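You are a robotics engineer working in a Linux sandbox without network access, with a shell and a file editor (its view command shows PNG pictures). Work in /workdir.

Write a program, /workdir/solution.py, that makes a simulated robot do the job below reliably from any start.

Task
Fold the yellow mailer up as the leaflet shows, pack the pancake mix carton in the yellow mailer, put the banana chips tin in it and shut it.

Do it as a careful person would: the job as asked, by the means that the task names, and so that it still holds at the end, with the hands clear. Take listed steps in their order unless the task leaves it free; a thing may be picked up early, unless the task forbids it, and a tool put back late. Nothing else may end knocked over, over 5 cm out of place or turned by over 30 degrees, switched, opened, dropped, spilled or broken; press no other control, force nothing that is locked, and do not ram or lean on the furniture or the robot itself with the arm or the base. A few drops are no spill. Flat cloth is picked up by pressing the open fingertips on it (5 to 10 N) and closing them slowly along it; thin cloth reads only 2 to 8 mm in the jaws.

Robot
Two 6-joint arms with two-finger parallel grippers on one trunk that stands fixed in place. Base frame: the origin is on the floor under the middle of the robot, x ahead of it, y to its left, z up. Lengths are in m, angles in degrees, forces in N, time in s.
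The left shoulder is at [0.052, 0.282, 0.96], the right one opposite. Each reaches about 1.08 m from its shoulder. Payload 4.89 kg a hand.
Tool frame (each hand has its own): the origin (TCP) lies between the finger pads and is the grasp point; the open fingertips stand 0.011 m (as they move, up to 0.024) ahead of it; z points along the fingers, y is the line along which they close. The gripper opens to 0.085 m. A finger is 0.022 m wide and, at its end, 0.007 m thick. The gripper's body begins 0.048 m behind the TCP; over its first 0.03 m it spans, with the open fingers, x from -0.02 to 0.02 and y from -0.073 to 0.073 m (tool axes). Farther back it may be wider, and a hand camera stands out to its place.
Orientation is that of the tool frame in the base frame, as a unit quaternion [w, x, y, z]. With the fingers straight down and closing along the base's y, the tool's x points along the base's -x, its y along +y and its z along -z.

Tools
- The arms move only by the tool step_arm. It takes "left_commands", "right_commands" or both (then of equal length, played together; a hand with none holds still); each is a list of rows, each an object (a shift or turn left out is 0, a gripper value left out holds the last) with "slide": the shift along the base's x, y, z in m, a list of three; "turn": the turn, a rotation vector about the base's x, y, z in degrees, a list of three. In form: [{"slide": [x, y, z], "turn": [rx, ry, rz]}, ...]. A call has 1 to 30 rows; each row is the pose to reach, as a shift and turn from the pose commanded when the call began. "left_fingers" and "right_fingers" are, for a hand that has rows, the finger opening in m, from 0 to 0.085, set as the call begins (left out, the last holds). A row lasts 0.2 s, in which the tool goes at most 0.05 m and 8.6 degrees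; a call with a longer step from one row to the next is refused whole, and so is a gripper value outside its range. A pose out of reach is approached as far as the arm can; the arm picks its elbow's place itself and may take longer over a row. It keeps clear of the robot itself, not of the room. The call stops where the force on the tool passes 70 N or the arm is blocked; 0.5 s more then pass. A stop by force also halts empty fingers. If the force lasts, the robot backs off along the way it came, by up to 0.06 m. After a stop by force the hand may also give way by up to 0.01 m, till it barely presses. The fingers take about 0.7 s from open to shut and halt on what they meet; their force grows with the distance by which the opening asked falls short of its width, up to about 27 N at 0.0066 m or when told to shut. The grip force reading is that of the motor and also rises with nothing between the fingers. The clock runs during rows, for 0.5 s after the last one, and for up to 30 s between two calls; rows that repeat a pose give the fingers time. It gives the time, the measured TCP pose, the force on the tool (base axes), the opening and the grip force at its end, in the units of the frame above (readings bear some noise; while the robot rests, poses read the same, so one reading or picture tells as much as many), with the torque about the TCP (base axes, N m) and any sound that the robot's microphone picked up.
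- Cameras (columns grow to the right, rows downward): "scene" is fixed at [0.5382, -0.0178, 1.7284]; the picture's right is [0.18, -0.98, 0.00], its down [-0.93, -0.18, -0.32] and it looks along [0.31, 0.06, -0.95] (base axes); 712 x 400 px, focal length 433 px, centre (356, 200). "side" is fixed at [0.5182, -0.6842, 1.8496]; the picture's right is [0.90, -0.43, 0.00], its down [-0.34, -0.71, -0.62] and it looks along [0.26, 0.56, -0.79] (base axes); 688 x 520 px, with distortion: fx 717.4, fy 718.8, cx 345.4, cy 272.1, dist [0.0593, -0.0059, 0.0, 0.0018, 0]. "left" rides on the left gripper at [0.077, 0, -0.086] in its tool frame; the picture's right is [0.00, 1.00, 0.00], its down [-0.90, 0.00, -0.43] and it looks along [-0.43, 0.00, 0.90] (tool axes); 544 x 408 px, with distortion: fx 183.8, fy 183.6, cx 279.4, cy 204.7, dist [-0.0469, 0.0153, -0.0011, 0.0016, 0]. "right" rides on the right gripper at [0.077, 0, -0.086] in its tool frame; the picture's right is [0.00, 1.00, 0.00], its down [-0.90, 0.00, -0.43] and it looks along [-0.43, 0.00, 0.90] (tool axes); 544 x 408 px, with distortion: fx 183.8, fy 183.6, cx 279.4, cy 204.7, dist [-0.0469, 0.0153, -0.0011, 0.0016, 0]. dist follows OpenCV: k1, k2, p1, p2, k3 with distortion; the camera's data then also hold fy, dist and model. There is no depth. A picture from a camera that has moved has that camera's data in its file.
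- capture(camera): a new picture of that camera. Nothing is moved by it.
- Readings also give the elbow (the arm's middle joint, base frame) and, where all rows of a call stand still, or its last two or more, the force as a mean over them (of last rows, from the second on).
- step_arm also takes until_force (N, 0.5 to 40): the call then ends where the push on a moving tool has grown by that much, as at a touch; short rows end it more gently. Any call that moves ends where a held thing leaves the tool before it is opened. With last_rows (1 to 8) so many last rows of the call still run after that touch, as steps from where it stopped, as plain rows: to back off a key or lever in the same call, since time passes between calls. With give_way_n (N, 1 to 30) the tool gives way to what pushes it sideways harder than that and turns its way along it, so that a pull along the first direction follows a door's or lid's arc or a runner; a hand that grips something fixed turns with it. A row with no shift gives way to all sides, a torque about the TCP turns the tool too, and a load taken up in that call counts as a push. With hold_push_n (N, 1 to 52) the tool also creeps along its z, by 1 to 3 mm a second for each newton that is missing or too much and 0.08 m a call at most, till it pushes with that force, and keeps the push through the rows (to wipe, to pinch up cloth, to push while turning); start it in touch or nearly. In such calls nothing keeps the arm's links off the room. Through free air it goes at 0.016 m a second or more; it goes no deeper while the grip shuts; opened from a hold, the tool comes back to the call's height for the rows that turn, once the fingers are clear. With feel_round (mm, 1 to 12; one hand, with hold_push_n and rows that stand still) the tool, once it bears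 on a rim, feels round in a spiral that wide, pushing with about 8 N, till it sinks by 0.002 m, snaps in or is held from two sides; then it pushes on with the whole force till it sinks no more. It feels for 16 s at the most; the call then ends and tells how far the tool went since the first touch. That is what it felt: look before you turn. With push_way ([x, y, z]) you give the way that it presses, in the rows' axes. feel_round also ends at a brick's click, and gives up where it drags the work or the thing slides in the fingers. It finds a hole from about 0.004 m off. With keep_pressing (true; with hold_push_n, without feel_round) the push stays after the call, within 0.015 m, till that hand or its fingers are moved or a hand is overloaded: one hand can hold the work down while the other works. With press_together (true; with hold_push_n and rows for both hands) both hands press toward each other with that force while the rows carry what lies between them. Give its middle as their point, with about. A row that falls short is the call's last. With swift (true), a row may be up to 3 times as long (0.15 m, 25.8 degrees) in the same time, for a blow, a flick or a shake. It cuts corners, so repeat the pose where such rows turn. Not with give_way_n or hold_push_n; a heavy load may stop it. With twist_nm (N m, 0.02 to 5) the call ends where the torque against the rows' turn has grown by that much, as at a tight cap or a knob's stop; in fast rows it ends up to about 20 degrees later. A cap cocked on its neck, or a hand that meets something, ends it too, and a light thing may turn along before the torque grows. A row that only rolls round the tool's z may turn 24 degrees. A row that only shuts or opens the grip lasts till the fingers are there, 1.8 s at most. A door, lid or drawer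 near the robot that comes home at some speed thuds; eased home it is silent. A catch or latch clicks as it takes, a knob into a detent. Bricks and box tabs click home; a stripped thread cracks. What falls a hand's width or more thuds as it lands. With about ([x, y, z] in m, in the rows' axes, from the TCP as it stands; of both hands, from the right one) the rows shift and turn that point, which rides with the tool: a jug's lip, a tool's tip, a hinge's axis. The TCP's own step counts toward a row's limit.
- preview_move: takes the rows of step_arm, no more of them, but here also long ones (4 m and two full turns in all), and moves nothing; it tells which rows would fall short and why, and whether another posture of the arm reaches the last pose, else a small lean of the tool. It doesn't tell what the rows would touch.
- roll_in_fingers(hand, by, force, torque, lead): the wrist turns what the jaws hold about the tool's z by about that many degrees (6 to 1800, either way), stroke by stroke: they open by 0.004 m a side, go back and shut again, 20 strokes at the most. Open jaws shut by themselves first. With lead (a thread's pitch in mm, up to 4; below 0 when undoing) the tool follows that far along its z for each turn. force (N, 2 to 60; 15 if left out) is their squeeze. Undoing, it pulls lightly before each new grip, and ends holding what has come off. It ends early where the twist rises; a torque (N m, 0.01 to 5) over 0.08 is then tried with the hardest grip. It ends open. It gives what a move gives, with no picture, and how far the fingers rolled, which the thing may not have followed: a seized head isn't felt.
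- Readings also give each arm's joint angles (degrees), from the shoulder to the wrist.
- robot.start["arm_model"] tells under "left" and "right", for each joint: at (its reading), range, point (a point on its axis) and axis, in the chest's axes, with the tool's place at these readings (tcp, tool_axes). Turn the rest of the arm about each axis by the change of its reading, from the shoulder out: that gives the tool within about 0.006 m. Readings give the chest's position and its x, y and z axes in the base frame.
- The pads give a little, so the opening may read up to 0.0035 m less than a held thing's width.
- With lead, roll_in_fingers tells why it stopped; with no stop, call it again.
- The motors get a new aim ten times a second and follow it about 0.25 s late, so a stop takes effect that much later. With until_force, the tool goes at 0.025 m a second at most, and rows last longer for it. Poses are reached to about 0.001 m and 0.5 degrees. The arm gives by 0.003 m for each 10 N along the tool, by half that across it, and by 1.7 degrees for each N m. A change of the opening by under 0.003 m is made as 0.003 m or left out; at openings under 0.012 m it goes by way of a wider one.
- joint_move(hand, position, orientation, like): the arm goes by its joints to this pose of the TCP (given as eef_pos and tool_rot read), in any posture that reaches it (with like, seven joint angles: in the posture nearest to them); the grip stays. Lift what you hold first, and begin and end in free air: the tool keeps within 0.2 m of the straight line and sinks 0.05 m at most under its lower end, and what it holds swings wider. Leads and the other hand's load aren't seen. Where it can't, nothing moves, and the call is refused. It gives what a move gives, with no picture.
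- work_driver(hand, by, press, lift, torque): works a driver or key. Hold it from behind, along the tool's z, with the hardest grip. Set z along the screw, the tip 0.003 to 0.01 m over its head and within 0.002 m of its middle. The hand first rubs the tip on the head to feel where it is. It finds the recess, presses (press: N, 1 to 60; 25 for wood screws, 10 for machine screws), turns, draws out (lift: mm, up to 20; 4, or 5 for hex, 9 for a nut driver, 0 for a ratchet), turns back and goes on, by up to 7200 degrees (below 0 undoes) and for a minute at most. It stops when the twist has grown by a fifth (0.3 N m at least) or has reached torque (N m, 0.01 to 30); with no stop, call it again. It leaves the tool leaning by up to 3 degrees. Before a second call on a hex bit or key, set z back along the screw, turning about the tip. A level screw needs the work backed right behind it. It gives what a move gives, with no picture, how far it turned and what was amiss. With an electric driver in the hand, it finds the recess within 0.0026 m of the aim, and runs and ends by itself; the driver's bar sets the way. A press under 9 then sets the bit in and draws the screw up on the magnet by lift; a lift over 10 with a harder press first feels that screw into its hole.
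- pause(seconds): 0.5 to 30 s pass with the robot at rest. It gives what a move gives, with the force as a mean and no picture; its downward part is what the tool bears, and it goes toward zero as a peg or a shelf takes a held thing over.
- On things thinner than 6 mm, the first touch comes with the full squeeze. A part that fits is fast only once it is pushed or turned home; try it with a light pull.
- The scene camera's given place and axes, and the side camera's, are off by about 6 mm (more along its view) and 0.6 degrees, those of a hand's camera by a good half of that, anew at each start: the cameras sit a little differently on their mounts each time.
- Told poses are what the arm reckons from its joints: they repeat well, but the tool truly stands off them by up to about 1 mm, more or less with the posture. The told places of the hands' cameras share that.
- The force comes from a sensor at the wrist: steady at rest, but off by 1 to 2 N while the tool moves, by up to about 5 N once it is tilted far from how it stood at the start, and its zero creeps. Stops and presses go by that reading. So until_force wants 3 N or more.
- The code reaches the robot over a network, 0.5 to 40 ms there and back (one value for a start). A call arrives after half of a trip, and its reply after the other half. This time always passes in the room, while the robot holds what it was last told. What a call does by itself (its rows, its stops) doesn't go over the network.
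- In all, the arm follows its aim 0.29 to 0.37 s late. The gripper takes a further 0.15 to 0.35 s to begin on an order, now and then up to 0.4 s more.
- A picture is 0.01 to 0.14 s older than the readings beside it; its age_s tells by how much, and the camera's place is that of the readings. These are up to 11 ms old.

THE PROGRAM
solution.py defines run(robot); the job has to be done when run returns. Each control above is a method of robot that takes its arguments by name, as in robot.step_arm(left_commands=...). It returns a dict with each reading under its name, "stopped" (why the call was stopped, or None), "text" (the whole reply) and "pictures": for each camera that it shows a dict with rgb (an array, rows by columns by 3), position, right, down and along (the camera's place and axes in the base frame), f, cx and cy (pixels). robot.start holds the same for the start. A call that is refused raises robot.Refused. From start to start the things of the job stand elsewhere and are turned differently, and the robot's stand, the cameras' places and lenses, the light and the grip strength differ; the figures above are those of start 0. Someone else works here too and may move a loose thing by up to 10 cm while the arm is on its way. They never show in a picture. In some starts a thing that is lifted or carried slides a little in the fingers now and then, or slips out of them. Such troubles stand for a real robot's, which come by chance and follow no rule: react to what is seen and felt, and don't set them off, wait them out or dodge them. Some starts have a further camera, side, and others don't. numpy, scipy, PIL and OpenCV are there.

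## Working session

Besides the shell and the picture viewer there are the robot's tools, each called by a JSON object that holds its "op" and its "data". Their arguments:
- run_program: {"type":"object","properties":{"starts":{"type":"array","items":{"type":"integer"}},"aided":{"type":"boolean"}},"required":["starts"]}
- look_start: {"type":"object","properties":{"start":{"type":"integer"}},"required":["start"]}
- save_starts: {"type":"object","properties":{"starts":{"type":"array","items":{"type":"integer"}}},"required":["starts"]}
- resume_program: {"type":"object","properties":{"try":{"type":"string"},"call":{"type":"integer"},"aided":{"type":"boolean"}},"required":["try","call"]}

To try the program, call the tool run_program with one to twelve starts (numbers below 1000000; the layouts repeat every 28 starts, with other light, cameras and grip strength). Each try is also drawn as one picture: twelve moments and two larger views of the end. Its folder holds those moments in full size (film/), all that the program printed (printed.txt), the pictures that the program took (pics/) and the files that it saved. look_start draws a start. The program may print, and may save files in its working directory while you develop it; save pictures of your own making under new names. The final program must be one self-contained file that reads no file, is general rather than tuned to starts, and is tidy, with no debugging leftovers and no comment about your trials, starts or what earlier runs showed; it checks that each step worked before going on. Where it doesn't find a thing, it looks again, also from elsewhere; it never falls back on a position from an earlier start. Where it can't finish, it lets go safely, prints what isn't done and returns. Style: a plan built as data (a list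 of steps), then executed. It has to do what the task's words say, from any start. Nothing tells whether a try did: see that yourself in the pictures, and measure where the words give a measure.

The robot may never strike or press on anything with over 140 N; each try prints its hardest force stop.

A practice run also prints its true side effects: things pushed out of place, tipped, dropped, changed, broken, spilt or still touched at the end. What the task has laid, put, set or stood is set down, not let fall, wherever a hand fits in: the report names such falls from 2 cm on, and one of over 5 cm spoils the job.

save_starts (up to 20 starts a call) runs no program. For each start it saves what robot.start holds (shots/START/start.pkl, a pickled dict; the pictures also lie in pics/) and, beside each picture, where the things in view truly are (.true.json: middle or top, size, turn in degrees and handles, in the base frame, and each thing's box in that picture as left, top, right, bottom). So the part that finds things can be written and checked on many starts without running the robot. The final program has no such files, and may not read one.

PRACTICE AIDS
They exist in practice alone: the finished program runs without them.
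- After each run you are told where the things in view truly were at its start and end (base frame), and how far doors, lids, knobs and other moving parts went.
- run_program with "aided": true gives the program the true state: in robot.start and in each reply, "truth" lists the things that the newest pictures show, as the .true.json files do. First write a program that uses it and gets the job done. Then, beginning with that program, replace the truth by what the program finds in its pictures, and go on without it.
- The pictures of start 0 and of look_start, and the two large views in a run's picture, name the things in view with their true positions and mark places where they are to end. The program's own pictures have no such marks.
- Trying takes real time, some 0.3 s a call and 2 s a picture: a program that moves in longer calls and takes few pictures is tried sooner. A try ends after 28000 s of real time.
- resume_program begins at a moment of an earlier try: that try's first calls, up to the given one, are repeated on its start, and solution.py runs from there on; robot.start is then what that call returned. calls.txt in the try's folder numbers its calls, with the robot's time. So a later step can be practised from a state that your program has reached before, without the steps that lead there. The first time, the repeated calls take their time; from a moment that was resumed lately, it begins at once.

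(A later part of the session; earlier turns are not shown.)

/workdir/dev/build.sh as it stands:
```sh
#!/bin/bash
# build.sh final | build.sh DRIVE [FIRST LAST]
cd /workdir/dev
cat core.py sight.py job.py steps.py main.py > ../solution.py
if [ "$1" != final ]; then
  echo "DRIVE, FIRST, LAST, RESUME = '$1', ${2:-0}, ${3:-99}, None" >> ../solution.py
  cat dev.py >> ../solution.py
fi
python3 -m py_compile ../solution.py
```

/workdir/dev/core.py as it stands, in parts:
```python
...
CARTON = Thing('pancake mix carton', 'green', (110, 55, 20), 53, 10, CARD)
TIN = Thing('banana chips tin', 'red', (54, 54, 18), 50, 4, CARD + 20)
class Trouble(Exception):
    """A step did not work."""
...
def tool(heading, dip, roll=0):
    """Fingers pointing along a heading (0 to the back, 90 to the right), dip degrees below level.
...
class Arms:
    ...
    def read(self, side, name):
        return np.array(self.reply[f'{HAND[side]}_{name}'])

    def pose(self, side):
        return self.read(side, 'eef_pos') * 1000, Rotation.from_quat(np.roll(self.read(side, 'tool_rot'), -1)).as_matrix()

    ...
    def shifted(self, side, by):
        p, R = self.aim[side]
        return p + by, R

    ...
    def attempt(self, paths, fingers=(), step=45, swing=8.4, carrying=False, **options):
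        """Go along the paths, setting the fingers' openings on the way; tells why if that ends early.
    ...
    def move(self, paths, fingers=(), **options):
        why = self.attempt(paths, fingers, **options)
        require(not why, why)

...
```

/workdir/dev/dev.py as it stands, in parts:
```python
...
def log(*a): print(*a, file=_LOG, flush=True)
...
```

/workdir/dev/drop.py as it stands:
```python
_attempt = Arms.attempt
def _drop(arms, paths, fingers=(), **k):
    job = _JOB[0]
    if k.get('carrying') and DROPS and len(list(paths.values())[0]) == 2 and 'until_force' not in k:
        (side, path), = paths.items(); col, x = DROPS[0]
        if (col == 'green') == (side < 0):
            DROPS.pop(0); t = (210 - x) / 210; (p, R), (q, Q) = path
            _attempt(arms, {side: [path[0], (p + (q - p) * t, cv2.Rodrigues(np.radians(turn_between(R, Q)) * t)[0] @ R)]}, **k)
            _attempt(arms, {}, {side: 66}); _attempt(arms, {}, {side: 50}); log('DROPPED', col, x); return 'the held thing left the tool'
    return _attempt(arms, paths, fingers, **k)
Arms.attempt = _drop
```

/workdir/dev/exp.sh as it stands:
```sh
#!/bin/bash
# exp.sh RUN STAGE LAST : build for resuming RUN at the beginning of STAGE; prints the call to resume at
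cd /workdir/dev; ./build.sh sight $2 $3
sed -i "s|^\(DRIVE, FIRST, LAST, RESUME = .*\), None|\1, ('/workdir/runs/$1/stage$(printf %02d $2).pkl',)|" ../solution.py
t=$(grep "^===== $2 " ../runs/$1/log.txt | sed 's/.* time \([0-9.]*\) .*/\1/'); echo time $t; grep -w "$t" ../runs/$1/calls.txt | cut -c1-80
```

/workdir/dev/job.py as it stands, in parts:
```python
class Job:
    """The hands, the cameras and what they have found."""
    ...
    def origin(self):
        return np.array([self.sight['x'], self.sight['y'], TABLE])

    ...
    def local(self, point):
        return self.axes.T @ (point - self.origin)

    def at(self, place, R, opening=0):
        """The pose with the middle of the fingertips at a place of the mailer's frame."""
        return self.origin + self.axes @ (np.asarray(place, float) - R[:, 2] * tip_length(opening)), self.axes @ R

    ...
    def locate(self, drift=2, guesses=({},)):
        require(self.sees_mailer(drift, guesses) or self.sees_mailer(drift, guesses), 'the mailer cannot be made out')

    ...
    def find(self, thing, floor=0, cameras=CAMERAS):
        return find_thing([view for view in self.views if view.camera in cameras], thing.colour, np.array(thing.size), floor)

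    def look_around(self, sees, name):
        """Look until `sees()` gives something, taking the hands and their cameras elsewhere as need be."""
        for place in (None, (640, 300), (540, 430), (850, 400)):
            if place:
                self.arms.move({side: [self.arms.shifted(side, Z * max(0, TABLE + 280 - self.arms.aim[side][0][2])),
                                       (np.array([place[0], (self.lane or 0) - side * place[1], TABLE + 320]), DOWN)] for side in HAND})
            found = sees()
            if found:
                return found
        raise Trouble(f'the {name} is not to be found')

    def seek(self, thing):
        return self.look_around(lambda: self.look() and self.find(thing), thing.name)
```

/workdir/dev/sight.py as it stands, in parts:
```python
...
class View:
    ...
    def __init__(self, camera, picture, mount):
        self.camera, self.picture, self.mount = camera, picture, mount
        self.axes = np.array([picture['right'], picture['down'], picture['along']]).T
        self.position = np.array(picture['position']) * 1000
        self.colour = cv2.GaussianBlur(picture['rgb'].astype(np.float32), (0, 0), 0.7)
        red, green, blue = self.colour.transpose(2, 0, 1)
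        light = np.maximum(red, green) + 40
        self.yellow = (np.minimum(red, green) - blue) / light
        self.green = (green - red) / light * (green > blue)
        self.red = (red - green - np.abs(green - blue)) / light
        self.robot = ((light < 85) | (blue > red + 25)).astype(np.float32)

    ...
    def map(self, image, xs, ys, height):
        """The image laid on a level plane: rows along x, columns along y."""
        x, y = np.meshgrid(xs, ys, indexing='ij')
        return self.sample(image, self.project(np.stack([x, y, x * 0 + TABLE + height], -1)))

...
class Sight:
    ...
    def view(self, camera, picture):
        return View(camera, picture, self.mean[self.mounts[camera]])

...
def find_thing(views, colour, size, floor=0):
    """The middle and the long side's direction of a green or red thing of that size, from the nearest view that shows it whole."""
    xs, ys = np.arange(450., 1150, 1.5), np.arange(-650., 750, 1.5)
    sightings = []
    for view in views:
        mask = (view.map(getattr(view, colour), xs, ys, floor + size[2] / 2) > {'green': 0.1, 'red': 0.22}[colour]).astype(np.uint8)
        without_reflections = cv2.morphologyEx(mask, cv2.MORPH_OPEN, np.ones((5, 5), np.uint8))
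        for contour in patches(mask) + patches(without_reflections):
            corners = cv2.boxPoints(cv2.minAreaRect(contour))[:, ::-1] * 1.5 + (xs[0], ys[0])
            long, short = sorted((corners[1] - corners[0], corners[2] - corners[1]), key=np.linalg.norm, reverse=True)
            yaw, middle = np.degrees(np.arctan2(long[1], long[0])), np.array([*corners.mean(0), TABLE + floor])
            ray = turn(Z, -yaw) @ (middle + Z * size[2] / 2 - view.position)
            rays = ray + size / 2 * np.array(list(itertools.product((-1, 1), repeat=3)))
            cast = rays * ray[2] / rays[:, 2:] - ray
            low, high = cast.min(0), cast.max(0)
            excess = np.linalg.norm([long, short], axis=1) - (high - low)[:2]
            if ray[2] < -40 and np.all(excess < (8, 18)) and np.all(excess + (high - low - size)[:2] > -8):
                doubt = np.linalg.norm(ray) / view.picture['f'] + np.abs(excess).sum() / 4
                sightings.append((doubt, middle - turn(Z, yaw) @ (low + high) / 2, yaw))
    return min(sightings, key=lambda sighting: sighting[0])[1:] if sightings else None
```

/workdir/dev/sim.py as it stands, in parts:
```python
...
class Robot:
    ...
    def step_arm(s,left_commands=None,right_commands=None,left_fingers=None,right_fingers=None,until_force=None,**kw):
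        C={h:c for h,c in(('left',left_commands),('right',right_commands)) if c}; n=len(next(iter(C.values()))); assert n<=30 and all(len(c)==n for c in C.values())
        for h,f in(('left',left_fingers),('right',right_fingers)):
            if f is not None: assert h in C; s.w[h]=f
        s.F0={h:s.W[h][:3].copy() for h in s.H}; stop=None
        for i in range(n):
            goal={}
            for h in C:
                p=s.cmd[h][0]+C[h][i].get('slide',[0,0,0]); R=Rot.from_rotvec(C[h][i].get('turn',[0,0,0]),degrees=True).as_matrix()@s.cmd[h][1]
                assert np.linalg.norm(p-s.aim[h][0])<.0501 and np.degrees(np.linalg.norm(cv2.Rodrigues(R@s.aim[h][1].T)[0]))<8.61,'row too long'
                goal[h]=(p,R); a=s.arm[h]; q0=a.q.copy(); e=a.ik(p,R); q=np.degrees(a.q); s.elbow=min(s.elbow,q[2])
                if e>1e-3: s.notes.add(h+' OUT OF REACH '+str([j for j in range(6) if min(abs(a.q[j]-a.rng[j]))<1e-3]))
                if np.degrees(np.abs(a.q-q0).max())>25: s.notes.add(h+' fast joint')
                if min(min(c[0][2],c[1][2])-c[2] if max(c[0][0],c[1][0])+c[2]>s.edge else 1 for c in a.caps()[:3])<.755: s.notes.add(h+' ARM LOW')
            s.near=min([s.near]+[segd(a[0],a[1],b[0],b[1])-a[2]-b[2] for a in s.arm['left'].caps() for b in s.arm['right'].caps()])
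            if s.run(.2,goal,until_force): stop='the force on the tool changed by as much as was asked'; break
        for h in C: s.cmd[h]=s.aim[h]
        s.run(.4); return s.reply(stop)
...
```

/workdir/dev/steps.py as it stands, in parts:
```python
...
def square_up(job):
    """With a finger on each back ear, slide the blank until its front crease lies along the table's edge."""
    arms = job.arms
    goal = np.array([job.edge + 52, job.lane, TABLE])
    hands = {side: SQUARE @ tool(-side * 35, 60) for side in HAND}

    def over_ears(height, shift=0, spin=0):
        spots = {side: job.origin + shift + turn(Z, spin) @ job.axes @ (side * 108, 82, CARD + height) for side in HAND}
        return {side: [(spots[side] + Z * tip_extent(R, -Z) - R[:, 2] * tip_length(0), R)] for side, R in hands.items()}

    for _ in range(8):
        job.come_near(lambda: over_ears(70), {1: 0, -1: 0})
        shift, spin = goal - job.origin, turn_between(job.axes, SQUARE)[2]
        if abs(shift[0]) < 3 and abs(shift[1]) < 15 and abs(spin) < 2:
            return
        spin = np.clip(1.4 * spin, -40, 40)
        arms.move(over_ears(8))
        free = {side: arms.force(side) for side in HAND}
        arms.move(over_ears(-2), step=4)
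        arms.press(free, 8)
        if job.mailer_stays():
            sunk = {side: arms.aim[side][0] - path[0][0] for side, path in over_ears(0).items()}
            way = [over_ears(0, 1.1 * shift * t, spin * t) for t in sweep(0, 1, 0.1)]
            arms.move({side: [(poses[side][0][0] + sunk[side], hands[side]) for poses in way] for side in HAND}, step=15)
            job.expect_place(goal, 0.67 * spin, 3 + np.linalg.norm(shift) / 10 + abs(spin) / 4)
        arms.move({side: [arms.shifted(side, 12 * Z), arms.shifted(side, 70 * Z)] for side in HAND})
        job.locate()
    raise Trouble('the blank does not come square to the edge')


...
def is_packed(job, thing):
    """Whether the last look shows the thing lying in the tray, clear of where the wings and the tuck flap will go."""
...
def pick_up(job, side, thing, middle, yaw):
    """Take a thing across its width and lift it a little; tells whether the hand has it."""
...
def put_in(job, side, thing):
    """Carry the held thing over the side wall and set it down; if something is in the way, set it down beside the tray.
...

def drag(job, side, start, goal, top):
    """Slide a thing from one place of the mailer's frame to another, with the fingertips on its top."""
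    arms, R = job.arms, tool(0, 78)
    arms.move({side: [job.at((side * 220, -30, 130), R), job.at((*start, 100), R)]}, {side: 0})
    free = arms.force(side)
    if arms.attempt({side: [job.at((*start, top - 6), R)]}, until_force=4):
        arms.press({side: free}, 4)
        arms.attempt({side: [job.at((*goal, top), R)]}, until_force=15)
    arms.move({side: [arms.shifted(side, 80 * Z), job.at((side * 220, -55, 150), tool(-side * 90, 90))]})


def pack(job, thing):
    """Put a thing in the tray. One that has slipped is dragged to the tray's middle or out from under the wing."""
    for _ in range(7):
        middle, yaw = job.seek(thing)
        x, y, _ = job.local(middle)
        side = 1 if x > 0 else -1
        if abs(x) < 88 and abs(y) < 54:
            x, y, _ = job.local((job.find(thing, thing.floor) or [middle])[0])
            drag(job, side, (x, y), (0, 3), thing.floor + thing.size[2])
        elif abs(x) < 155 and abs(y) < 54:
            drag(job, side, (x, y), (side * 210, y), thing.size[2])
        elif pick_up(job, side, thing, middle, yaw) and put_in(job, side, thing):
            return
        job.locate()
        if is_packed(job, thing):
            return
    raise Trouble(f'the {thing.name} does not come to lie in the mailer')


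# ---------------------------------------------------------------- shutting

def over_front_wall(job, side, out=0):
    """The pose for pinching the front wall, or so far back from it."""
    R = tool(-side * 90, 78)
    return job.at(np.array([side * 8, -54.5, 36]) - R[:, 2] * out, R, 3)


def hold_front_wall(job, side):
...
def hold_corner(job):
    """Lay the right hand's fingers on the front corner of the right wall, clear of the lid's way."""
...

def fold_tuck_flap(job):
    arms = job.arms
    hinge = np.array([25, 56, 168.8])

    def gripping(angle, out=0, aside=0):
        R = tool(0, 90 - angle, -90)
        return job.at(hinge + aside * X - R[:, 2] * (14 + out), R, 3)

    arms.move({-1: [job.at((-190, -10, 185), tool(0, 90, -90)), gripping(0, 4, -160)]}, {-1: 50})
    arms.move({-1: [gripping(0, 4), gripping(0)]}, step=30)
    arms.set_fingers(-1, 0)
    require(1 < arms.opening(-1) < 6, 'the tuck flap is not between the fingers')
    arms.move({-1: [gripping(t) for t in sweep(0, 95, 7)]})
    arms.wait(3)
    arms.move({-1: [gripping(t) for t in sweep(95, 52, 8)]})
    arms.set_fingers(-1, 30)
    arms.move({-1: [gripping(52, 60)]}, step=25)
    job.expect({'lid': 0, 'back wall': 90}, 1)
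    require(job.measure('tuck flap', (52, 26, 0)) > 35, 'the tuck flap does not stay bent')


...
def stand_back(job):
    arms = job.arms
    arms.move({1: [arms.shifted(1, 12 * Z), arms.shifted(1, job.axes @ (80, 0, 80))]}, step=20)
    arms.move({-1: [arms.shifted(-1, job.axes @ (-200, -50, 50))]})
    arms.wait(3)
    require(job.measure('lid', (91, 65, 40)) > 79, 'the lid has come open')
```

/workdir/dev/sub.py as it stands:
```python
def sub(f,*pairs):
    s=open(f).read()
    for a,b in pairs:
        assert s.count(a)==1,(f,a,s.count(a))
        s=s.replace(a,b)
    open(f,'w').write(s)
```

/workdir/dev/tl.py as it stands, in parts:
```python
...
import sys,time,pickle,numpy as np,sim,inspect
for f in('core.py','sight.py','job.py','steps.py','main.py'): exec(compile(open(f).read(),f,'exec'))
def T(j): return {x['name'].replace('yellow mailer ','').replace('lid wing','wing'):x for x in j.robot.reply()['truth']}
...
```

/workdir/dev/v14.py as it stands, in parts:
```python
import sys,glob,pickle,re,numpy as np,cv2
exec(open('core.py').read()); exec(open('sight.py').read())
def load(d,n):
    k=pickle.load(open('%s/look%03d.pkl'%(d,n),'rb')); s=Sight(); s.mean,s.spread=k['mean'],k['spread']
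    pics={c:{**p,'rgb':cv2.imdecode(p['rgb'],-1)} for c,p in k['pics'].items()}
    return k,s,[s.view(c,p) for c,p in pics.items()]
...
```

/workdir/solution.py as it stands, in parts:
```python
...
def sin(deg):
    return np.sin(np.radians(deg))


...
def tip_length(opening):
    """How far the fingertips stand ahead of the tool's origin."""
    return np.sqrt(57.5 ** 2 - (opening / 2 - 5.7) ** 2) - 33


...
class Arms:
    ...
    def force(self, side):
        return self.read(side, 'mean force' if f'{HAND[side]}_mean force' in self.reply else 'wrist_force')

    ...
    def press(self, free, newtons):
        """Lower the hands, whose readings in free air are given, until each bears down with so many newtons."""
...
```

```bash
cd /workdir; sed 's/the commanded pose.*//; s/stopped in row//; s/the force on the tool changed by as much as was asked/touch/' runs/028_start48/log.txt | cut -c1-130 | grep -A26 DROPPED
```

```text
DROPPED green 38
  pack:11 |  | 0,1 0 L-1,0,0 R0,0,0 w60.5,30.5 
  pack:11 |  | 0,1 0 L-1,0,0 R0,-1,0 w60.5,30.5 
LOOK 6 pack:11 err [-0.5 -0.5 -0.4]  fit 0.84 0.5s
  FIND green 2.9 None true [700.  69. 782.] 89.0 34
  pack:11 |  | 0,1 0 L1,0,0 R-1,0,0 w60.5,30.5 
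LOOK 7 pack:13 err [-0.4 -2.   0.2]  fit 0.73 0.5s
  FIND green 2.9 None true [700.  69. 782.] 89.0 34
  FIND green 0 None true [700.  69. 782.] 89.0 34
  pack:3 |  | 0,2 -0 L0,0,-1 R-1,0,0 w60.5,30.5 
  FIND green 0 None true [700.  69. 782.] 89.0 34
  pack:3 |  | 0,2 -0 L0,0,0 R-1,0,0 w60.5,30.5 
  FIND green 0 None true [700.  69. 782.] 89.0 34
  pack:3 |  | 0,2 -0 L0,0,0 R0,0,1 w60.5,30.5 
  FIND green 0 None true [700.  69. 782.] 89.0 34
  ? | lbe=90 | 0,2 -0 L0,0,0 R-1,0,1 w60.5,45.2 
  ? |  | 0,2 -0 L0,0,0 R-1,0,0 w60.5,45.2 
  ? |  | 0,2 -0 L0,0,0 R-1,0,0 w75.5,45.2 
  ? |  | 0,2 -0 L0,0,-1 R-1,0,0 w75.5,45.2 
```

```bash
cd /workdir/dev; python3 - <<'P'
from sub import sub
sub('sight.py',
('''        self.green = (green - red) / light * (green > blue)
        self.red = (red - green - np.abs(green - blue)) / light
''','''        self.green = (green - red) / light * (green > blue) - 0.1
        self.red = (red - green - np.abs(green - blue)) / light - 0.22
'''),
("floor + size[2] / 2) > {'green': 0.1, 'red': 0.22}[colour]).astype","floor + size[2] / 2) > 0).astype"))
sub('job.py',
('''    def look_around(self''','''    def glimpse(self, thing):
        """The rough place in the mailer's frame of a thing that lies in the tray anyhow: where most views show its colour."""
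        xs, ys = self.origin[0] + np.arange(-56., 57, 2), self.origin[1] + np.arange(-90., 91, 2)
        votes = sum(view.map(getattr(view, thing.colour), xs, ys, 40) > 0 for view in self.views)
        rows, columns = np.nonzero(votes >= 2)
        return self.local(np.array([xs[rows].mean(), ys[columns].mean(), 0]))[:2] if len(rows) > 40 else None

    def look_around(self'''))
s=open('steps.py').read(); a=s.index('def drag('); b=s.index('# ---------------------------------------------------------------- shutting')
s=s[:a]+'''def drag(job, side, start, goal, top):
    """Slide a thing from one place of the mailer's frame to another, with the fingertips pressing lightly on its top."""
    arms, R = job.arms, tool(0, 78)
    arms.move({side: [job.at((side * 220, -30, 130), R), job.at((*start, 100), R)]}, {side: 0})
    if arms.attempt({side: [job.at((*start, top - 6), R)]}, until_force=4):
        by = job.axes @ (*np.subtract(goal, start), 0)
        arms.attempt({side: [arms.aim[side]] * 3 + [arms.shifted(side, by)]}, step=max(2, np.linalg.norm(by) / 26), hold_push_n=5)
    arms.move({side: [arms.shifted(side, 90 * Z)]})
    arms.aim[side] = arms.pose(side)
    arms.move({side: [job.at((side * 220, -55, 150), tool(-side * 90, 90))]})


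def try_packing(job, thing):
    """Put a thing in the tray, or drag one that has slipped to the tray's middle or out from under the wing."""
    inside = job.glimpse(thing)
    if inside is not None:
        flat = job.find(thing, thing.floor)
        x, y = job.local(flat[0])[:2] if flat else inside
        return drag(job, 1 if x > 0 else -1, (x, y), (0, 3), thing.floor + thing.size[2])
    middle, yaw = job.seek(thing)
    x, y, _ = job.local(middle)
    side = 1 if x > 0 else -1
    if abs(x) < 155 and abs(y) < 54:
        return drag(job, side, (x, y), (side * 210, y), thing.size[2])
    return pick_up(job, side, thing, middle, yaw) and put_in(job, side, thing)


def pack(job, thing):
    for _ in range(7):
        if try_packing(job, thing):
            return
        job.locate()
        if is_packed(job, thing):
            return
    raise Trouble(f'the {thing.name} does not come to lie in the mailer')


'''+s[b:]
open('steps.py','w').write(s)
open('dev.py','a').write('''_glimpse = Job.glimpse
def glimpse(job, thing):
    g = _glimpse(job, thing); log('  GLIMPSE', thing.colour, g); return g
Job.glimpse = glimpse
''')
P
cat > v16.py <<'P'
from v14 import *
exec(open('job.py').read())
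import multiprocessing as mp
cv2.setNumThreads(0)
for d in sorted(glob.glob('../runs/02[15678]_start*')):
    out=[]
    for f in sorted(glob.glob(d+'/look*.pkl')):
        k=pickle.load(open(f,'rb'))
        if not k['tag'].startswith(('slide_back:7','pack')): continue
        k,s,views=load(d,int(f[-7:-4])); j=Job.__new__(Job); j.sight,j.views=s,views
        o=''
        for thing in(CARTON,TIN):
            g=j.glimpse(thing); t=k['truth'].get(thing.name)
            if t:
                l=j.local(np.array(t['centre'])*1000); inside=abs(l[0])<88 and abs(l[1])<54
                o+='.' if g is None and not inside else 'M' if g is None else 'F' if not inside else '%d'%min(9,np.linalg.norm(g-l[:2])/3)
            else: o+='.' if g is None else 'y'
        out.append(o)
    print(d[8:],*out)
P
OMP_NUM_THREADS=1 python3 v16.py
```

```text
021_start10 .. .. .. .. .. .. 4. 2. 4. 4. 4. 4. M1
021_start11 .. .. .. .. .. .. 2. 1. 4. 4. 3. 4. 90
021_start13 .. .. .. .. .. .. 3. 1. 1. 1. 1. 4. 90
021_start14
021_start4 .. .. .. .. .. .. 1. 2. 2. 2. 2. 2. 20
021_start6 .. .. .. .. .. .. 3. 2. 5. 5. 5. 5. 50
021_start7 .. .. .. .. .. .. 2. 1. 2. 2. 2. 2. 41
021_start9 .. .. .. .. .. .. 3. 0. 2. 2. 2. 1. 1. 0. 2. 2. 2. 2. M0
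025_start44 .. .. .. .. .. .. 1. 1. 2. 2. 2. 2. 71
025_start45 .. .. .. .. .. .. 3. 2. 1. 1. 1. 3. 2. 2. 2. 1. 3. 3. 3. 40
025_start46 .. .. .. .. .. .. 3. 2. 5. 6. 5. 6. M1
025_start47 .. .. .. .. .. .. .. .. .. .. 5. 2. 1. 1. 1. 3. 51
025_start48 .. .. .. .. .. .. 2. 1. 4. 4. 4. 3. 81
025_start49 .. .. .. .. .. .. 1. 0. 4. 4. 4. 3. 81
025_start50 .. .. .. .. .. .. 1. 2. 2. 2. 3. 2. M2
025_start51 .. .. .. .. .. .. 2. 1. 3. 3. 3. 2. M0
026_start52 .. .. .. .. .. .. .. .. .. .. .. y. y. y. y. y. y. y. y. y. y. y. yy
026_start55 .. .. .. .. .. .. y. y. y. y. y. y. y. y. y. y. y. y. y. y. y. y. y. y. yy
026_start57 .. .. .. .. .. .. y. y. y. y. y. y. y. yy
026_start64 .. .. .. .. .. .. y. y. y. y. y. y. yy
026_start68 .. .. .. .. .. .. y. y. y. y. y. y. yy
026_start70 .. .. .. .. .. .. y. y. y. y. y. y. yy
027_start48 .. .. .. .. .. .. .. .. .. .. .. .. 2. 1. 3. 3. 3. 2. 1. 1. 1. 0.
028_start48 .. .. .. .. .. 3. 1. 1. 1. 2. 1.
```

```bash
cd /workdir/dev; ./exp.sh 025_start48 16 18; echo "DROPS=[('green',45),('red',125)]" >> ../solution.py; cat drop.py >> ../solution.py
```

```text
time 294.6
239 294.6 s step_arm
```

{"op": "resume_program", "data": {"try": "025_start48", "call": 239, "aided": true}}

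```text
start 48: the program crashed; ended at 295 s after 0 calls; force stops 0; side effects: none; picture: runs/029_start48/film.png
truly, at the start (base frame, m): yellow mailer middle [0.753, -0.071, 0.741], turned -88.0 degrees; pancake mix carton middle [0.81, 0.355, 0.75], turned 113.0 degrees; yellow mailer inside top [0.757, -0.071, 0.743], turned -88.0 degrees; banana chips tin middle [0.873, -0.283, 0.749], turned -109.0 degrees; yellow mailer left inner wall middle [0.747, 0.118, 0.741], turned to 0.0 degrees (shut 90.0, open 0.0); yellow mailer left wall top middle [0.748, 0.084, 0.741], turned to 0.0 degrees (shut 90.0, open 0.0); yellow mailer left outer wall middle [0.749, 0.049, 0.741], turned to -0.0 degrees (shut 90.0, open 0.0); yellow mailer left front ear middle [0.666, 0.035, 0.741], turned to -0.0 degrees (shut 90.0, open 0.0); yellow mailer right inner wall middle [0.759, -0.26, 0.741], turned to 0.0 degrees (shut 90.0, open 0.0); yellow mailer right wall top middle [0.758, -0.226, 0.741], turned to 0.0 degrees (shut 90.0, open 0.0); yellow mailer right front ear middle [0.672, -0.182, 0.741], turned to -0.0 degrees (shut 90.0, open 0.0); yellow mailer right outer wall middle [0.757, -0.191, 0.741], turned to -0.0 degrees (shut 90.0, open 0.0); yellow mailer left back ear middle [0.834, 0.041, 0.741], turned to 0.0 degrees (shut 90.0, open 0.0); yellow mailer right back ear middle [0.841, -0.177, 0.741], turned to 0.0 degrees (shut 90.0, open 0.0); yellow mailer front wall middle [0.668, -0.074, 0.741], turned to -0.0 degrees (shut 90.0, open 0.0); yellow mailer left lid wing middle [0.919, 0.035, 0.741], turned to 0.0 degrees (shut 90.0, open 0.0)
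truly, at the end (base frame, m): yellow mailer middle [0.717, 0.039, 0.741], turned -90.0 degrees; pancake mix carton middle [0.81, 0.355, 0.75], turned 113.0 degrees; yellow mailer inside top [0.721, 0.039, 0.743], turned -90.0 degrees; banana chips tin middle [0.873, -0.283, 0.749], turned -109.0 degrees; yellow mailer right lid wing middle [0.772, -0.062, 0.857], turned to 0.0 degrees (shut 90.0, open 0.0); yellow mailer left wall top middle [0.717, 0.124, 0.805], turned to 89.4 degrees (shut 90.0, open 0.0); yellow mailer right wall top middle [0.717, -0.047, 0.805], turned to 87.6 degrees (shut 90.0, open 0.0); yellow mailer left lid wing middle [0.772, 0.139, 0.857], turned to 0.0 degrees (shut 90.0, open 0.0); yellow mailer right front ear middle [0.686, -0.047, 0.772], turned to 89.5 degrees (shut 90.0, open 0.0); yellow mailer right outer wall middle [0.717, -0.05, 0.773], turned to 89.6 degrees (shut 90.0, open 0.0); yellow mailer left outer wall middle [0.717, 0.127, 0.773], turned to 89.6 degrees (shut 90.0, open 0.0); yellow mailer left inner wall middle [0.717, 0.12, 0.774], turned to 89.9 degrees (shut 90.0, open 0.0); yellow mailer right inner wall middle [0.717, -0.043, 0.774], turned to 91.8 degrees (shut 90.0, open 0.0); yellow mailer right back ear middle [0.747, -0.047, 0.772], turned to 89.5 degrees (shut 90.0, open 0.0); yellow mailer front wall middle [0.662, 0.039, 0.773], turned to 89.2 degrees (shut 90.0, open 0.0); yellow mailer tuck flap middle [0.773, 0.038, 0.937], turned to 0.6 degrees (shut 90.0, open 0.0)
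truly, parts that move: yellow mailer left inner wall turns from 90 (shut) to 0 (open) degrees: 0 at the start, 0 to 89.9 on the way, 89.9 at the end; yellow mailer left wall top turns from 90 (shut) to 0 (open) degrees: 0 at the start, 0 to 89.4 on the way, 89.4 at the end; yellow mailer left outer wall turns from 90 (shut) to 0 (open) degrees: -0 at the start, -0 to 89.6 on the way, 89.6 at the end; yellow mailer left front ear turns from 90 (shut) to 0 (open) degrees: -0 at the start, -0 to -0 on the way, -0 at the end; yellow mailer right inner wall turns from 90 (shut) to 0 (open) degrees: 0 at the start, 0 to 91.8 on the way, 91.8 at the end; yellow mailer right wall top turns from 90 (shut) to 0 (open) degrees: 0 at the start, 0 to 87.6 on the way, 87.6 at the end; yellow mailer right front ear turns from 90 (shut) to 0 (open) degrees: -0 at the start, -0 to 89.5 on the way, 89.5 at the end; yellow mailer right outer wall turns from 90 (shut) to 0 (open) degrees: -0 at the start, -0 to 89.6 on the way, 89.6 at the end
Traceback (most recent call last):
  File "solution.py", line 1268, in run
    try: _run(_Robot(robot))
         ~~~~^^^^^^^^^^^^^^^
  File "solution.py", line 1184, in run
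    action(job, *arguments)
    ~~~~~~^^^^^^^^^^^^^^^^^
  File "solution.py", line 1264, in g
    log('=====', i, f.__name__, str(a)[:20], 'time', job.arms.reply['time_s'], 'edge', job.edge, 'lane', job.lane); return f(job, *a)
                                                                                                                           ~^^^^^^^^^
  File "solution.py", line 1007, in pack
    if try_packing(job, thing):
       ~~~~~~~~~~~^^^^^^^^^^^^
  File "solution.py", line 992, in try_packing
    inside = job.glimpse(thing)
  File "solution.py", line 1272, in glimpse
    g = _glimpse(job, thing); log('  GLIMPSE', thing.colour, g); return g
  File "solution.py", line 564, in glimpse
    rows, columns = np.nonzero(votes >= 2)
                    ~~~~~~~~~~^^^^^^^^^^^^
ValueError: Calling nonzero on 0d arrays is not allowed. Use np.atleast_1d(scalar).nonzero() instead. If the context of this error is of the form `arr[nonzero(cond)]`, just use `arr[cond]`.
```

```bash
cd /workdir; sed 's/the commanded pose.*//; s/stopped in row//; s/the force on the tool changed by as much as was asked/touch/; s/array//' runs/029_start48/log.txt | tr -s ' ' | cut -c1-110 | grep -A30 DROPPED
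```

```text
(no output)
```

```bash
cd /workdir/dev; python3 - <<'P'
from sub import sub
sub('steps.py',('''    for _ in range(7):
        if try_packing(job, thing):
            return
        job.locate()
        if is_packed(job, thing):
            return
''','''    for _ in range(8):
        job.locate()
        if is_packed(job, thing) or try_packing(job, thing):
            return
'''))
P
./exp.sh 025_start48 16 18; echo "DROPS=[('green',45),('red',125)]" >> ../solution.py; cat drop.py >> ../solution.py
cat > p.sh <<'P'
#!/bin/bash
sed 's/the commanded pose.*//; s/stopped in row//; s/the force on the tool changed by as much as was asked/touch/; s/array//' /workdir/runs/$1*/log.txt | tr -s ' ' | cut -c1-110 | grep -A${2:-24} DROPPED
P
chmod +x p.sh
```

```text
time 294.6
239 294.6 s step_arm
```

{"op": "resume_program", "data": {"try": "025_start48", "call": 239, "aided": true}}

```text
start 48: the program ran to its end; ended at 466 s after 107 calls; force stops 0; side effects: pancake mix carton was let fall 5 cm into its place; picture: runs/030_start48/film.png
truly, at the start (base frame, m): yellow mailer middle [0.753, -0.071, 0.741], turned -88.0 degrees; pancake mix carton middle [0.81, 0.355, 0.75], turned 113.0 degrees; yellow mailer inside top [0.757, -0.071, 0.743], turned -88.0 degrees; banana chips tin middle [0.873, -0.283, 0.749], turned -109.0 degrees; yellow mailer left inner wall middle [0.747, 0.118, 0.741], turned to 0.0 degrees (shut 90.0, open 0.0); yellow mailer left wall top middle [0.748, 0.084, 0.741], turned to 0.0 degrees (shut 90.0, open 0.0); yellow mailer left outer wall middle [0.749, 0.049, 0.741], turned to -0.0 degrees (shut 90.0, open 0.0); yellow mailer left front ear middle [0.666, 0.035, 0.741], turned to -0.0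 degrees (shut 90.0, open 0.0); yellow mailer right inner wall middle [0.759, -0.26, 0.741], turned to 0.0 degrees (shut 90.0, open 0.0); yellow mailer right wall top middle [0.758, -0.226, 0.741], turned to 0.0 degrees (shut 90.0, open 0.0); yellow mailer right front ear middle [0.672, -0.182, 0.741], turned to -0.0 degrees (shut 90.0, open 0.0); yellow mailer right outer wall middle [0.757, -0.191, 0.741], turned to -0.0 degrees (shut 90.0, open 0.0); yellow mailer left back ear middle [0.834, 0.041, 0.741], turned to 0.0 degrees (shut 90.0, open 0.0); yellow mailer right back ear middle [0.841, -0.177, 0.741], turned to 0.0 degrees (shut 90.0, open 0.0); yellow mailer front wall middle [0.668, -0.074, 0.741], turned to -0.0 degrees (shut 90.0, open 0.0); yellow mailer left lid wing middle [0.919, 0.035, 0.741], turned to 0.0 degrees (shut 90.0, open 0.0)
truly, at the end (base frame, m): yellow mailer middle [0.716, 0.041, 0.741], turned -91.0 degrees; pancake mix carton middle [0.698, 0.078, 0.784], turned 89.0 degrees; yellow mailer inside top [0.72, 0.041, 0.743], turned -91.0 degrees; banana chips tin middle [0.873, -0.283, 0.749], turned -109.0 degrees; yellow mailer right lid wing middle [0.77, -0.06, 0.857], turned to 0.0 degrees (shut 90.0, open 0.0); yellow mailer left lid wing middle [0.772, 0.141, 0.857], turned to 0.0 degrees (shut 90.0, open 0.0); yellow mailer right wall top middle [0.715, -0.044, 0.805], turned to 87.6 degrees (shut 90.0, open 0.0); yellow mailer tuck flap middle [0.771, 0.04, 0.937], turned to 0.6 degrees (shut 90.0, open 0.0); yellow mailer left wall top middle [0.717, 0.126, 0.805], turned to 89.5 degrees (shut 90.0, open 0.0); yellow mailer right front ear middle [0.685, -0.044, 0.772], turned to 89.5 degrees (shut 90.0, open 0.0);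 yellow mailer right outer wall middle [0.715, -0.047, 0.773], turned to 89.6 degrees (shut 90.0, open 0.0); yellow mailer right inner wall middle [0.715, -0.04, 0.774], turned to 91.8 degrees (shut 90.0, open 0.0); yellow mailer left outer wall middle [0.717, 0.13, 0.773], turned to 89.5 degrees (shut 90.0, open 0.0); yellow mailer right back ear middle [0.746, -0.044, 0.772], turned to 89.5 degrees (shut 90.0, open 0.0); yellow mailer left inner wall middle [0.717, 0.122, 0.774], turned to 89.9 degrees (shut 90.0, open 0.0); yellow mailer lid middle [0.771, 0.04, 0.857], turned to 0.3 degrees (shut 90.0, open 0.0)
truly, parts that move: yellow mailer left inner wall turns from 90 (shut) to 0 (open) degrees: 0 at the start, 0 to 89.9 on the way, 89.9 at the end; yellow mailer left wall top turns from 90 (shut) to 0 (open) degrees: 0 at the start, 0 to 89.5 on the way, 89.5 at the end; yellow mailer left outer wall turns from 90 (shut) to 0 (open) degrees: -0 at the start, -0 to 89.6 on the way, 89.5 at the end; yellow mailer left front ear turns from 90 (shut) to 0 (open) degrees: -0 at the start, -0 to -0 on the way, -0 at the end; yellow mailer right inner wall turns from 90 (shut) to 0 (open) degrees: 0 at the start, 0 to 91.8 on the way, 91.8 at the end; yellow mailer right wall top turns from 90 (shut) to 0 (open) degrees: 0 at the start, 0 to 87.6 on the way, 87.6 at the end; yellow mailer right front ear turns from 90 (shut) to 0 (open) degrees: -0 at the start, -0 to 89.5 on the way, 89.5 at the end; yellow mailer right outer wall turns from 90 (shut) to 0 (open) degrees: -0 at the start, -0 to 89.6 on the way, 89.6 at the end
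Stopped, as the pancake mix carton does not come to lie in the mailer. Not done: pack the pancake mix carton; pack the banana chips tin.
```

```bash
/workdir/dev/p.sh 030 30
```

```text
DROPPED green 45
 pack:3 | | 1,2 0 L0,0,-1 R0,0,0 w60.5,30.5 
 pack:3 | | 1,2 0 L-1,0,-1 R0,0,0 w60.5,30.5 
LOOK 7 pack:3 err [-1.1 -1.9 -0.4] fit 0.83 0.6s
 FIND green 2.9 None true [698. 75. 784.] 90.0 37
 pack:3 | | 1,2 0 L0,0,0 R-1,0,1 w60.5,30.5 
LOOK 8 pack:2 err [-1.3 -2.3 0.4] fit 0.72 1.4s
 FIND green 2.9 None true [698. 75. 784.] 90.0 37
 GLIMPSE green [-39.9 -14. ]
 FIND green 2.9 None true [698. 75. 784.] 90.0 37
 pack:3 | | 1,2 -0 L-1,0,0 R-1,0,1 w0.0,30.5 
 pack:3 | | 0,2 -0 L0,0,2 R-1,0,1 w0.0,30.5 STOPPED 2 (left hand): touch; 
 pack:3 | | 0,2 -0 L0,1,0 R-1,0,1 w0.0,30.5 
 pack:3 | | 0,2 -0 L0,1,0 R-1,0,1 w0.0,30.5 
 pack:3 | | 0,2 -0 L-1,0,-1 R-1,0,1 w0.0,30.5 
LOOK 9 pack:2 err [-0.6 -2.8 0.3] fit 0.70 1.5s
 FIND green 2.9 None true [698. 75. 784.] 90.0 37
 GLIMPSE green [-40.4 -14.7]
 FIND green 2.9 None true [698. 75. 784.] 90.0 37
 pack:3 | | 1,3 -0 L-1,1,-1 R-1,0,1 w0.0,30.5 
 pack:3 | | 1,3 -0 L0,0,1 R-1,0,1 w0.0,30.5 STOPPED 2 (left hand): touch; 
 pack:3 | | 1,3 -0 L-1,0,2 R-1,0,1 w0.0,30.5 
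 pack:3 | | 1,3 -0 L0,1,0 R0,0,1 w0.0,30.5 
 pack:3 | | 1,3 -0 L0,0,0 R0,0,1 w0.0,30.5 
LOOK 10 pack:2 err [-1. -2.8 0.1] fit 0.70 1.4s
 FIND green 2.9 None true [698. 76. 784.] 90.0 37
 GLIMPSE green [-40.1 -15.1]
 FIND green 2.9 None true [698. 76. 784.] 90.0 37
 pack:3 | | 1,3 -0 L0,0,0 R0,0,1 w0.0,30.5 
 pack:3 | | 1,2 -0 L1,0,2 R0,0,1 w0.0,30.5 STOPPED 2 (left hand): touch; 
 pack:3 | | 0,3 -0 L-1,0,2 R0,0,1 w0.0,30.5 
```

```bash
cd /workdir/dev; python3 - <<'P'
s=open('steps.py').read(); a=s.index('def drag('); b=s.index('def pack(')
s=s[:a]+'''def nudge(job, start, way, top=None):
    """With shut fingers, come down at a place of the mailer's frame and go along a way, pressing on a thing's top if one is given."""
    arms, R, side = job.arms, tool(0, 78), 1 if start[0] > 0 else -1
    arms.move({side: [job.at((side * 220, -30, 130), R), job.at((*start, 100), R)]}, {side: 0})
    if top:
        free = arms.force(side)
        arms.attempt({side: [job.at((*start, top - 3), R)]}, until_force=4)
        arms.press({side: free}, 5)
        way = [(*place, job.local(arms.aim[side][0])[2] - tip_length(0) * sin(78)) for place in way]
    arms.attempt({side: [job.at(place, R) for place in way]}, until_force=12)
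    arms.move({side: [arms.shifted(side, 80 * Z), job.at((side * 220, -55, 150), tool(-side * 90, 90))]})


def try_packing(job, thing):
    """Put a thing in the tray; one that has slipped is pushed off the wall, dragged to the middle or out from under the wing."""
    inside, flat, top = job.glimpse(thing), job.find(thing, thing.floor), thing.floor + thing.size[2]
    if inside is not None and flat:
        return nudge(job, job.local(flat[0])[:2], [(0, 3)], top)
    if inside is not None:
        side, y = np.sign(inside[0]), inside[1]
        return nudge(job, (side * 140, y), [(side * 140, y, 70), (side * 58, y, 70), (side * 58, y, top + 4)])
    middle, yaw = job.seek(thing)
    x, y, _ = job.local(middle)
    side = 1 if x > 0 else -1
    if abs(x) < 155 and abs(y) < 54:
        return nudge(job, (x, y), [(side * 210, y)], thing.size[2])
    return pick_up(job, side, thing, middle, yaw) and put_in(job, side, thing)


'''+s[b:]
open('steps.py','w').write(s)
P
./exp.sh 025_start48 16 18; echo "DROPS=[('green',45),('red',125)]" >> ../solution.py; cat drop.py >> ../solution.py
```

```text
time 294.6
239 294.6 s step_arm
```

{"op": "resume_program", "data": {"try": "025_start48", "call": 239, "aided": true}}

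```text
start 48: the program ran to its end; ended at 449 s after 112 calls; force stops 0; side effects: pancake mix carton was let fall 5 cm into its place; picture: runs/031_start48/film.png
truly, at the start (base frame, m): yellow mailer middle [0.753, -0.071, 0.741], turned -88.0 degrees; pancake mix carton middle [0.81, 0.355, 0.75], turned 113.0 degrees; yellow mailer inside top [0.757, -0.071, 0.743], turned -88.0 degrees; banana chips tin middle [0.873, -0.283, 0.749], turned -109.0 degrees; yellow mailer left inner wall middle [0.747, 0.118, 0.741], turned to 0.0 degrees (shut 90.0, open 0.0); yellow mailer left wall top middle [0.748, 0.084, 0.741], turned to 0.0 degrees (shut 90.0, open 0.0); yellow mailer left outer wall middle [0.749, 0.049, 0.741], turned to -0.0 degrees (shut 90.0, open 0.0); yellow mailer left front ear middle [0.666, 0.035, 0.741], turned to -0.0 degrees (shut 90.0, open 0.0); yellow mailer right inner wall middle [0.759, -0.26, 0.741], turned to 0.0 degrees (shut 90.0, open 0.0); yellow mailer right wall top middle [0.758, -0.226, 0.741], turned to 0.0 degrees (shut 90.0, open 0.0); yellow mailer right front ear middle [0.672, -0.182, 0.741], turned to -0.0 degrees (shut 90.0, open 0.0); yellow mailer right outer wall middle [0.757, -0.191, 0.741], turned to -0.0 degrees (shut 90.0, open 0.0); yellow mailer left back ear middle [0.834, 0.041, 0.741], turned to 0.0 degrees (shut 90.0, open 0.0); yellow mailer right back ear middle [0.841, -0.177, 0.741], turned to 0.0 degrees (shut 90.0, open 0.0); yellow mailer front wall middle [0.668, -0.074, 0.741], turned to -0.0 degrees (shut 90.0, open 0.0); yellow mailer left lid wing middle [0.919, 0.035, 0.741], turned to 0.0 degrees (shut 90.0, open 0.0)
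truly, at the end (base frame, m): yellow mailer middle [0.771, -0.007, 0.741], turned -90.0 degrees; pancake mix carton middle [0.753, 0.015, 0.753], turned 90.0 degrees; yellow mailer inside top [0.775, -0.007, 0.743], turned -90.0 degrees; banana chips tin middle [0.873, -0.283, 0.749], turned -109.0 degrees; yellow mailer left lid wing middle [0.825, 0.094, 0.857], turned to 0.0 degrees (shut 90.0, open 0.0); yellow mailer right lid wing middle [0.826, -0.107, 0.857], turned to 0.0 degrees (shut 90.0, open 0.0); yellow mailer right wall top middle [0.772, -0.092, 0.805], turned to 87.6 degrees (shut 90.0, open 0.0); yellow mailer tuck flap middle [0.826, -0.007, 0.937], turned to 0.6 degrees (shut 90.0, open 0.0); yellow mailer left wall top middle [0.77, 0.078, 0.805], turned to 89.4 degrees (shut 90.0, open 0.0); yellow mailer right outer wall middle [0.772, -0.096, 0.773], turned to 89.6 degrees (shut 90.0, open 0.0); yellow mailer right inner wall middle [0.772, -0.088, 0.774], turned to 91.8 degrees (shut 90.0, open 0.0); yellow mailer lid middle [0.826, -0.007, 0.857], turned to 0.3 degrees (shut 90.0, open 0.0); yellow mailer left outer wall middle [0.77, 0.082, 0.773], turned to 89.6 degrees (shut 90.0, open 0.0); yellow mailer left inner wall middle [0.77, 0.074, 0.774], turned to 89.9 degrees (shut 90.0, open 0.0); yellow mailer right back ear middle [0.802, -0.092, 0.772], turned to 89.5 degrees (shut 90.0, open 0.0); yellow mailer front wall middle [0.717, -0.007, 0.773], turned to 89.4 degrees (shut 90.0, open 0.0)
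truly, parts that move: yellow mailer left inner wall turns from 90 (shut) to 0 (open) degrees: 0 at the start, 0 to 89.9 on the way, 89.9 at the end; yellow mailer left wall top turns from 90 (shut) to 0 (open) degrees: 0 at the start, 0 to 89.4 on the way, 89.4 at the end; yellow mailer left outer wall turns from 90 (shut) to 0 (open) degrees: -0 at the start, -0 to 89.6 on the way, 89.6 at the end; yellow mailer left front ear turns from 90 (shut) to 0 (open) degrees: -0 at the start, -0 to -0 on the way, -0 at the end; yellow mailer right inner wall turns from 90 (shut) to 0 (open) degrees: 0 at the start, 0 to 91.8 on the way, 91.8 at the end; yellow mailer right wall top turns from 90 (shut) to 0 (open) degrees: 0 at the start, 0 to 87.6 on the way, 87.6 at the end; yellow mailer right front ear turns from 90 (shut) to 0 (open) degrees: -0 at the start, -0 to 89.5 on the way, 89.5 at the end; yellow mailer right outer wall turns from 90 (shut) to 0 (open) degrees: -0 at the start, -0 to 89.6 on the way, 89.6 at the end
Stopped, as the pancake mix carton does not come to lie in the mailer. Not done: pack the pancake mix carton; pack the banana chips tin.
```

```bash
/workdir/dev/p.sh 031 40 | grep -v 'L-\?[01],-\?[01],-\?[01] R-\?[01],-\?[01],-\?[01] w[0-9.,]* $'
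```

```text
DROPPED green 45
LOOK 7 pack:3 err [-0.2 -1.7 -0.4] fit 0.83 0.6s
 FIND green 2.9 None true [698. 76. 785.] 90.0 38
LOOK 8 pack:2 err [-0.4 -2.4 0.2] fit 0.73 0.6s
 FIND green 2.9 None true [698. 76. 785.] 90.0 38
 GLIMPSE green [-40.8 -14.1]
 FIND green 2.9 None true [698. 76. 785.] 90.0 38
LOOK 9 pack:2 err [-1. -2. 0.2] fit 0.77 0.6s
 FIND green 2.9 (([696.4, 59.4, 742.9]), 89) true [699. 59. 753.] 90.0 0
 GLIMPSE green [-12.2 -12.8]
 FIND green 2.9 (([696.4, 59.4, 742.9]), 89) true [699. 59. 753.] 90.0 0
 pack:3 | | 1,2 -0 L0,1,1 R0,0,1 w0.0,30.5 STOPPED 2 (left hand): touch; 
 pack:3 | | 1,2 -0 L0,0,3 R-1,0,1 w0.0,30.5 
 pack:3 | | 1,2 -0 L-1,0,5 R-1,0,1 w0.0,30.5 
 pack:3 | | 9,13 -0 L-2,-2,7 R-1,0,1 w0.0,30.5 
LOOK 10 pack:2 err [-1.3 -1.6 0.4] fit 0.76 1.4s
 FIND green 2.9 (([707.7, 51.1, 742.9]), 90) true [710. 51. 753.] 90.0 0
 GLIMPSE green [-11.6 -12.1]
 FIND green 2.9 (([707.7, 51.1, 742.9]), 90) true [710. 51. 753.] 90.0 0
 pack:3 | | 1,2 -0 L0,0,2 R0,0,1 w0.0,30.5 STOPPED 2 (left hand): touch; 
 pack:3 | | 1,2 -0 L0,1,3 R0,0,1 w0.0,30.5 
 pack:3 | | 1,2 -0 L-1,0,5 R0,0,1 w0.0,30.5 
 pack:3 | | 15,18 -0 L-2,-1,5 R0,0,1 w0.0,30.5 
LOOK 11 pack:2 err [-0.8 -0.8 0.2] fit 0.74 1.3s
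 FIND green 2.9 (([725. , 36.1, 742.9]), 90) true [726. 37. 753.] 90.0 0
 GLIMPSE green [-13.4 -11. ]
 FIND green 2.9 (([725. , 36.1, 742.9]), 90) true [726. 37. 753.] 90.0 0
 pack:3 | | 1,1 -0 L0,1,1 R-1,0,1 w0.0,30.5 STOPPED 2 (left hand): touch; 
 pack:3 | | 1,1 -0 L-1,0,4 R0,0,1 w0.0,30.5 
 pack:3 | | 1,1 -0 L-1,0,4 R-1,0,1 w0.0,30.5 
```

```bash
cd /workdir/dev; python3 - <<'P'
from sub import sub
s=open('steps.py').read(); a=s.index('def nudge('); b=s.index('def pack(')
s=s[:a]+'''def nudge(job, side, start, way, top=None):
    """With shut fingers, come down at a place of the mailer's frame and go along a way, pressing on a thing's top if one is given."""
    arms, R = job.arms, tool(0, 78)
    arms.move({side: [job.at((side * 220, -30, 130), R), job.at((*start, 100), R)]}, {side: 0})
    if top:
        free = arms.force(side)
        arms.attempt({side: [job.at((*start, top - 3), R)]}, until_force=4)
        arms.press({side: free}, 5)
        way = [(*place, job.local(arms.aim[side][0])[2] - tip_length(0) * sin(78)) for place in way]
    arms.attempt({side: [job.at(place, R) for place in way]}, until_force=12)
    arms.move({side: [arms.shifted(side, 80 * Z), job.at((side * 220, -55, 150), tool(-side * 90, 90))]})


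def right_in_tray(job, thing, rough_place):
    """Push a thing that has slipped off the wall that it leans on or, if it lies flat, drag it to the tray's middle."""
    flat, top = job.find(thing, thing.floor), thing.floor + thing.size[2]
    if flat:
        place = job.local(flat[0])[:2]
        hold_corner(job)
        nudge(job, -1, place, [(0, 3)], top)
        leave_corner(job)
    else:
        side, y = 1 if rough_place[0] > 0 else -1, rough_place[1]
        nudge(job, side, (side * 140, y), [(side * 140, y, 70), (side * 58, y, 70), (side * 58, y, top + 4)])


def try_packing(job, thing):
    """Put a thing in the tray, or make good a slip that has left it in the tray or under a wing; tells whether it is packed."""
    rough_place = job.glimpse(thing)
    if rough_place is not None:
        return right_in_tray(job, thing, rough_place)
    middle, yaw = job.seek(thing)
    x, y, _ = job.local(middle)
    side = 1 if x > 0 else -1
    if abs(x) < 155 and abs(y) < 54:
        return nudge(job, side, (x, y), [(side * 210, y)], thing.size[2])
    return pick_up(job, side, thing, middle, yaw) and put_in(job, side, thing)


'''+s[b:]
open('steps.py','w').write(s)
sub('steps.py',('''def fold_tuck_flap(job):''','''def leave_corner(job):
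    arms = job.arms
    arms.move({1: [arms.shifted(1, 12 * Z), arms.shifted(1, job.axes @ (80, 0, 80))]}, step=20)


def fold_tuck_flap(job):'''),
('''    arms.move({1: [arms.shifted(1, 12 * Z), arms.shifted(1, job.axes @ (80, 0, 80))]}, step=20)
    arms.move({-1: [arms.shifted(-1, job.axes @ (-200''','''    leave_corner(job)
    arms.move({-1: [arms.shifted(-1, job.axes @ (-200'''),
('''        leave_corner(job)
    else:''','''        leave_corner(job)
        job.arms.move({1: [job.at((220, -55, 150), tool(-90, 90))]})
    else:'''))
P
./exp.sh 025_start48 16 18; echo "DROPS=[('green',45),('red',125)]" >> ../solution.py; cat drop.py >> ../solution.py
```

```text
time 294.6
239 294.6 s step_arm
```

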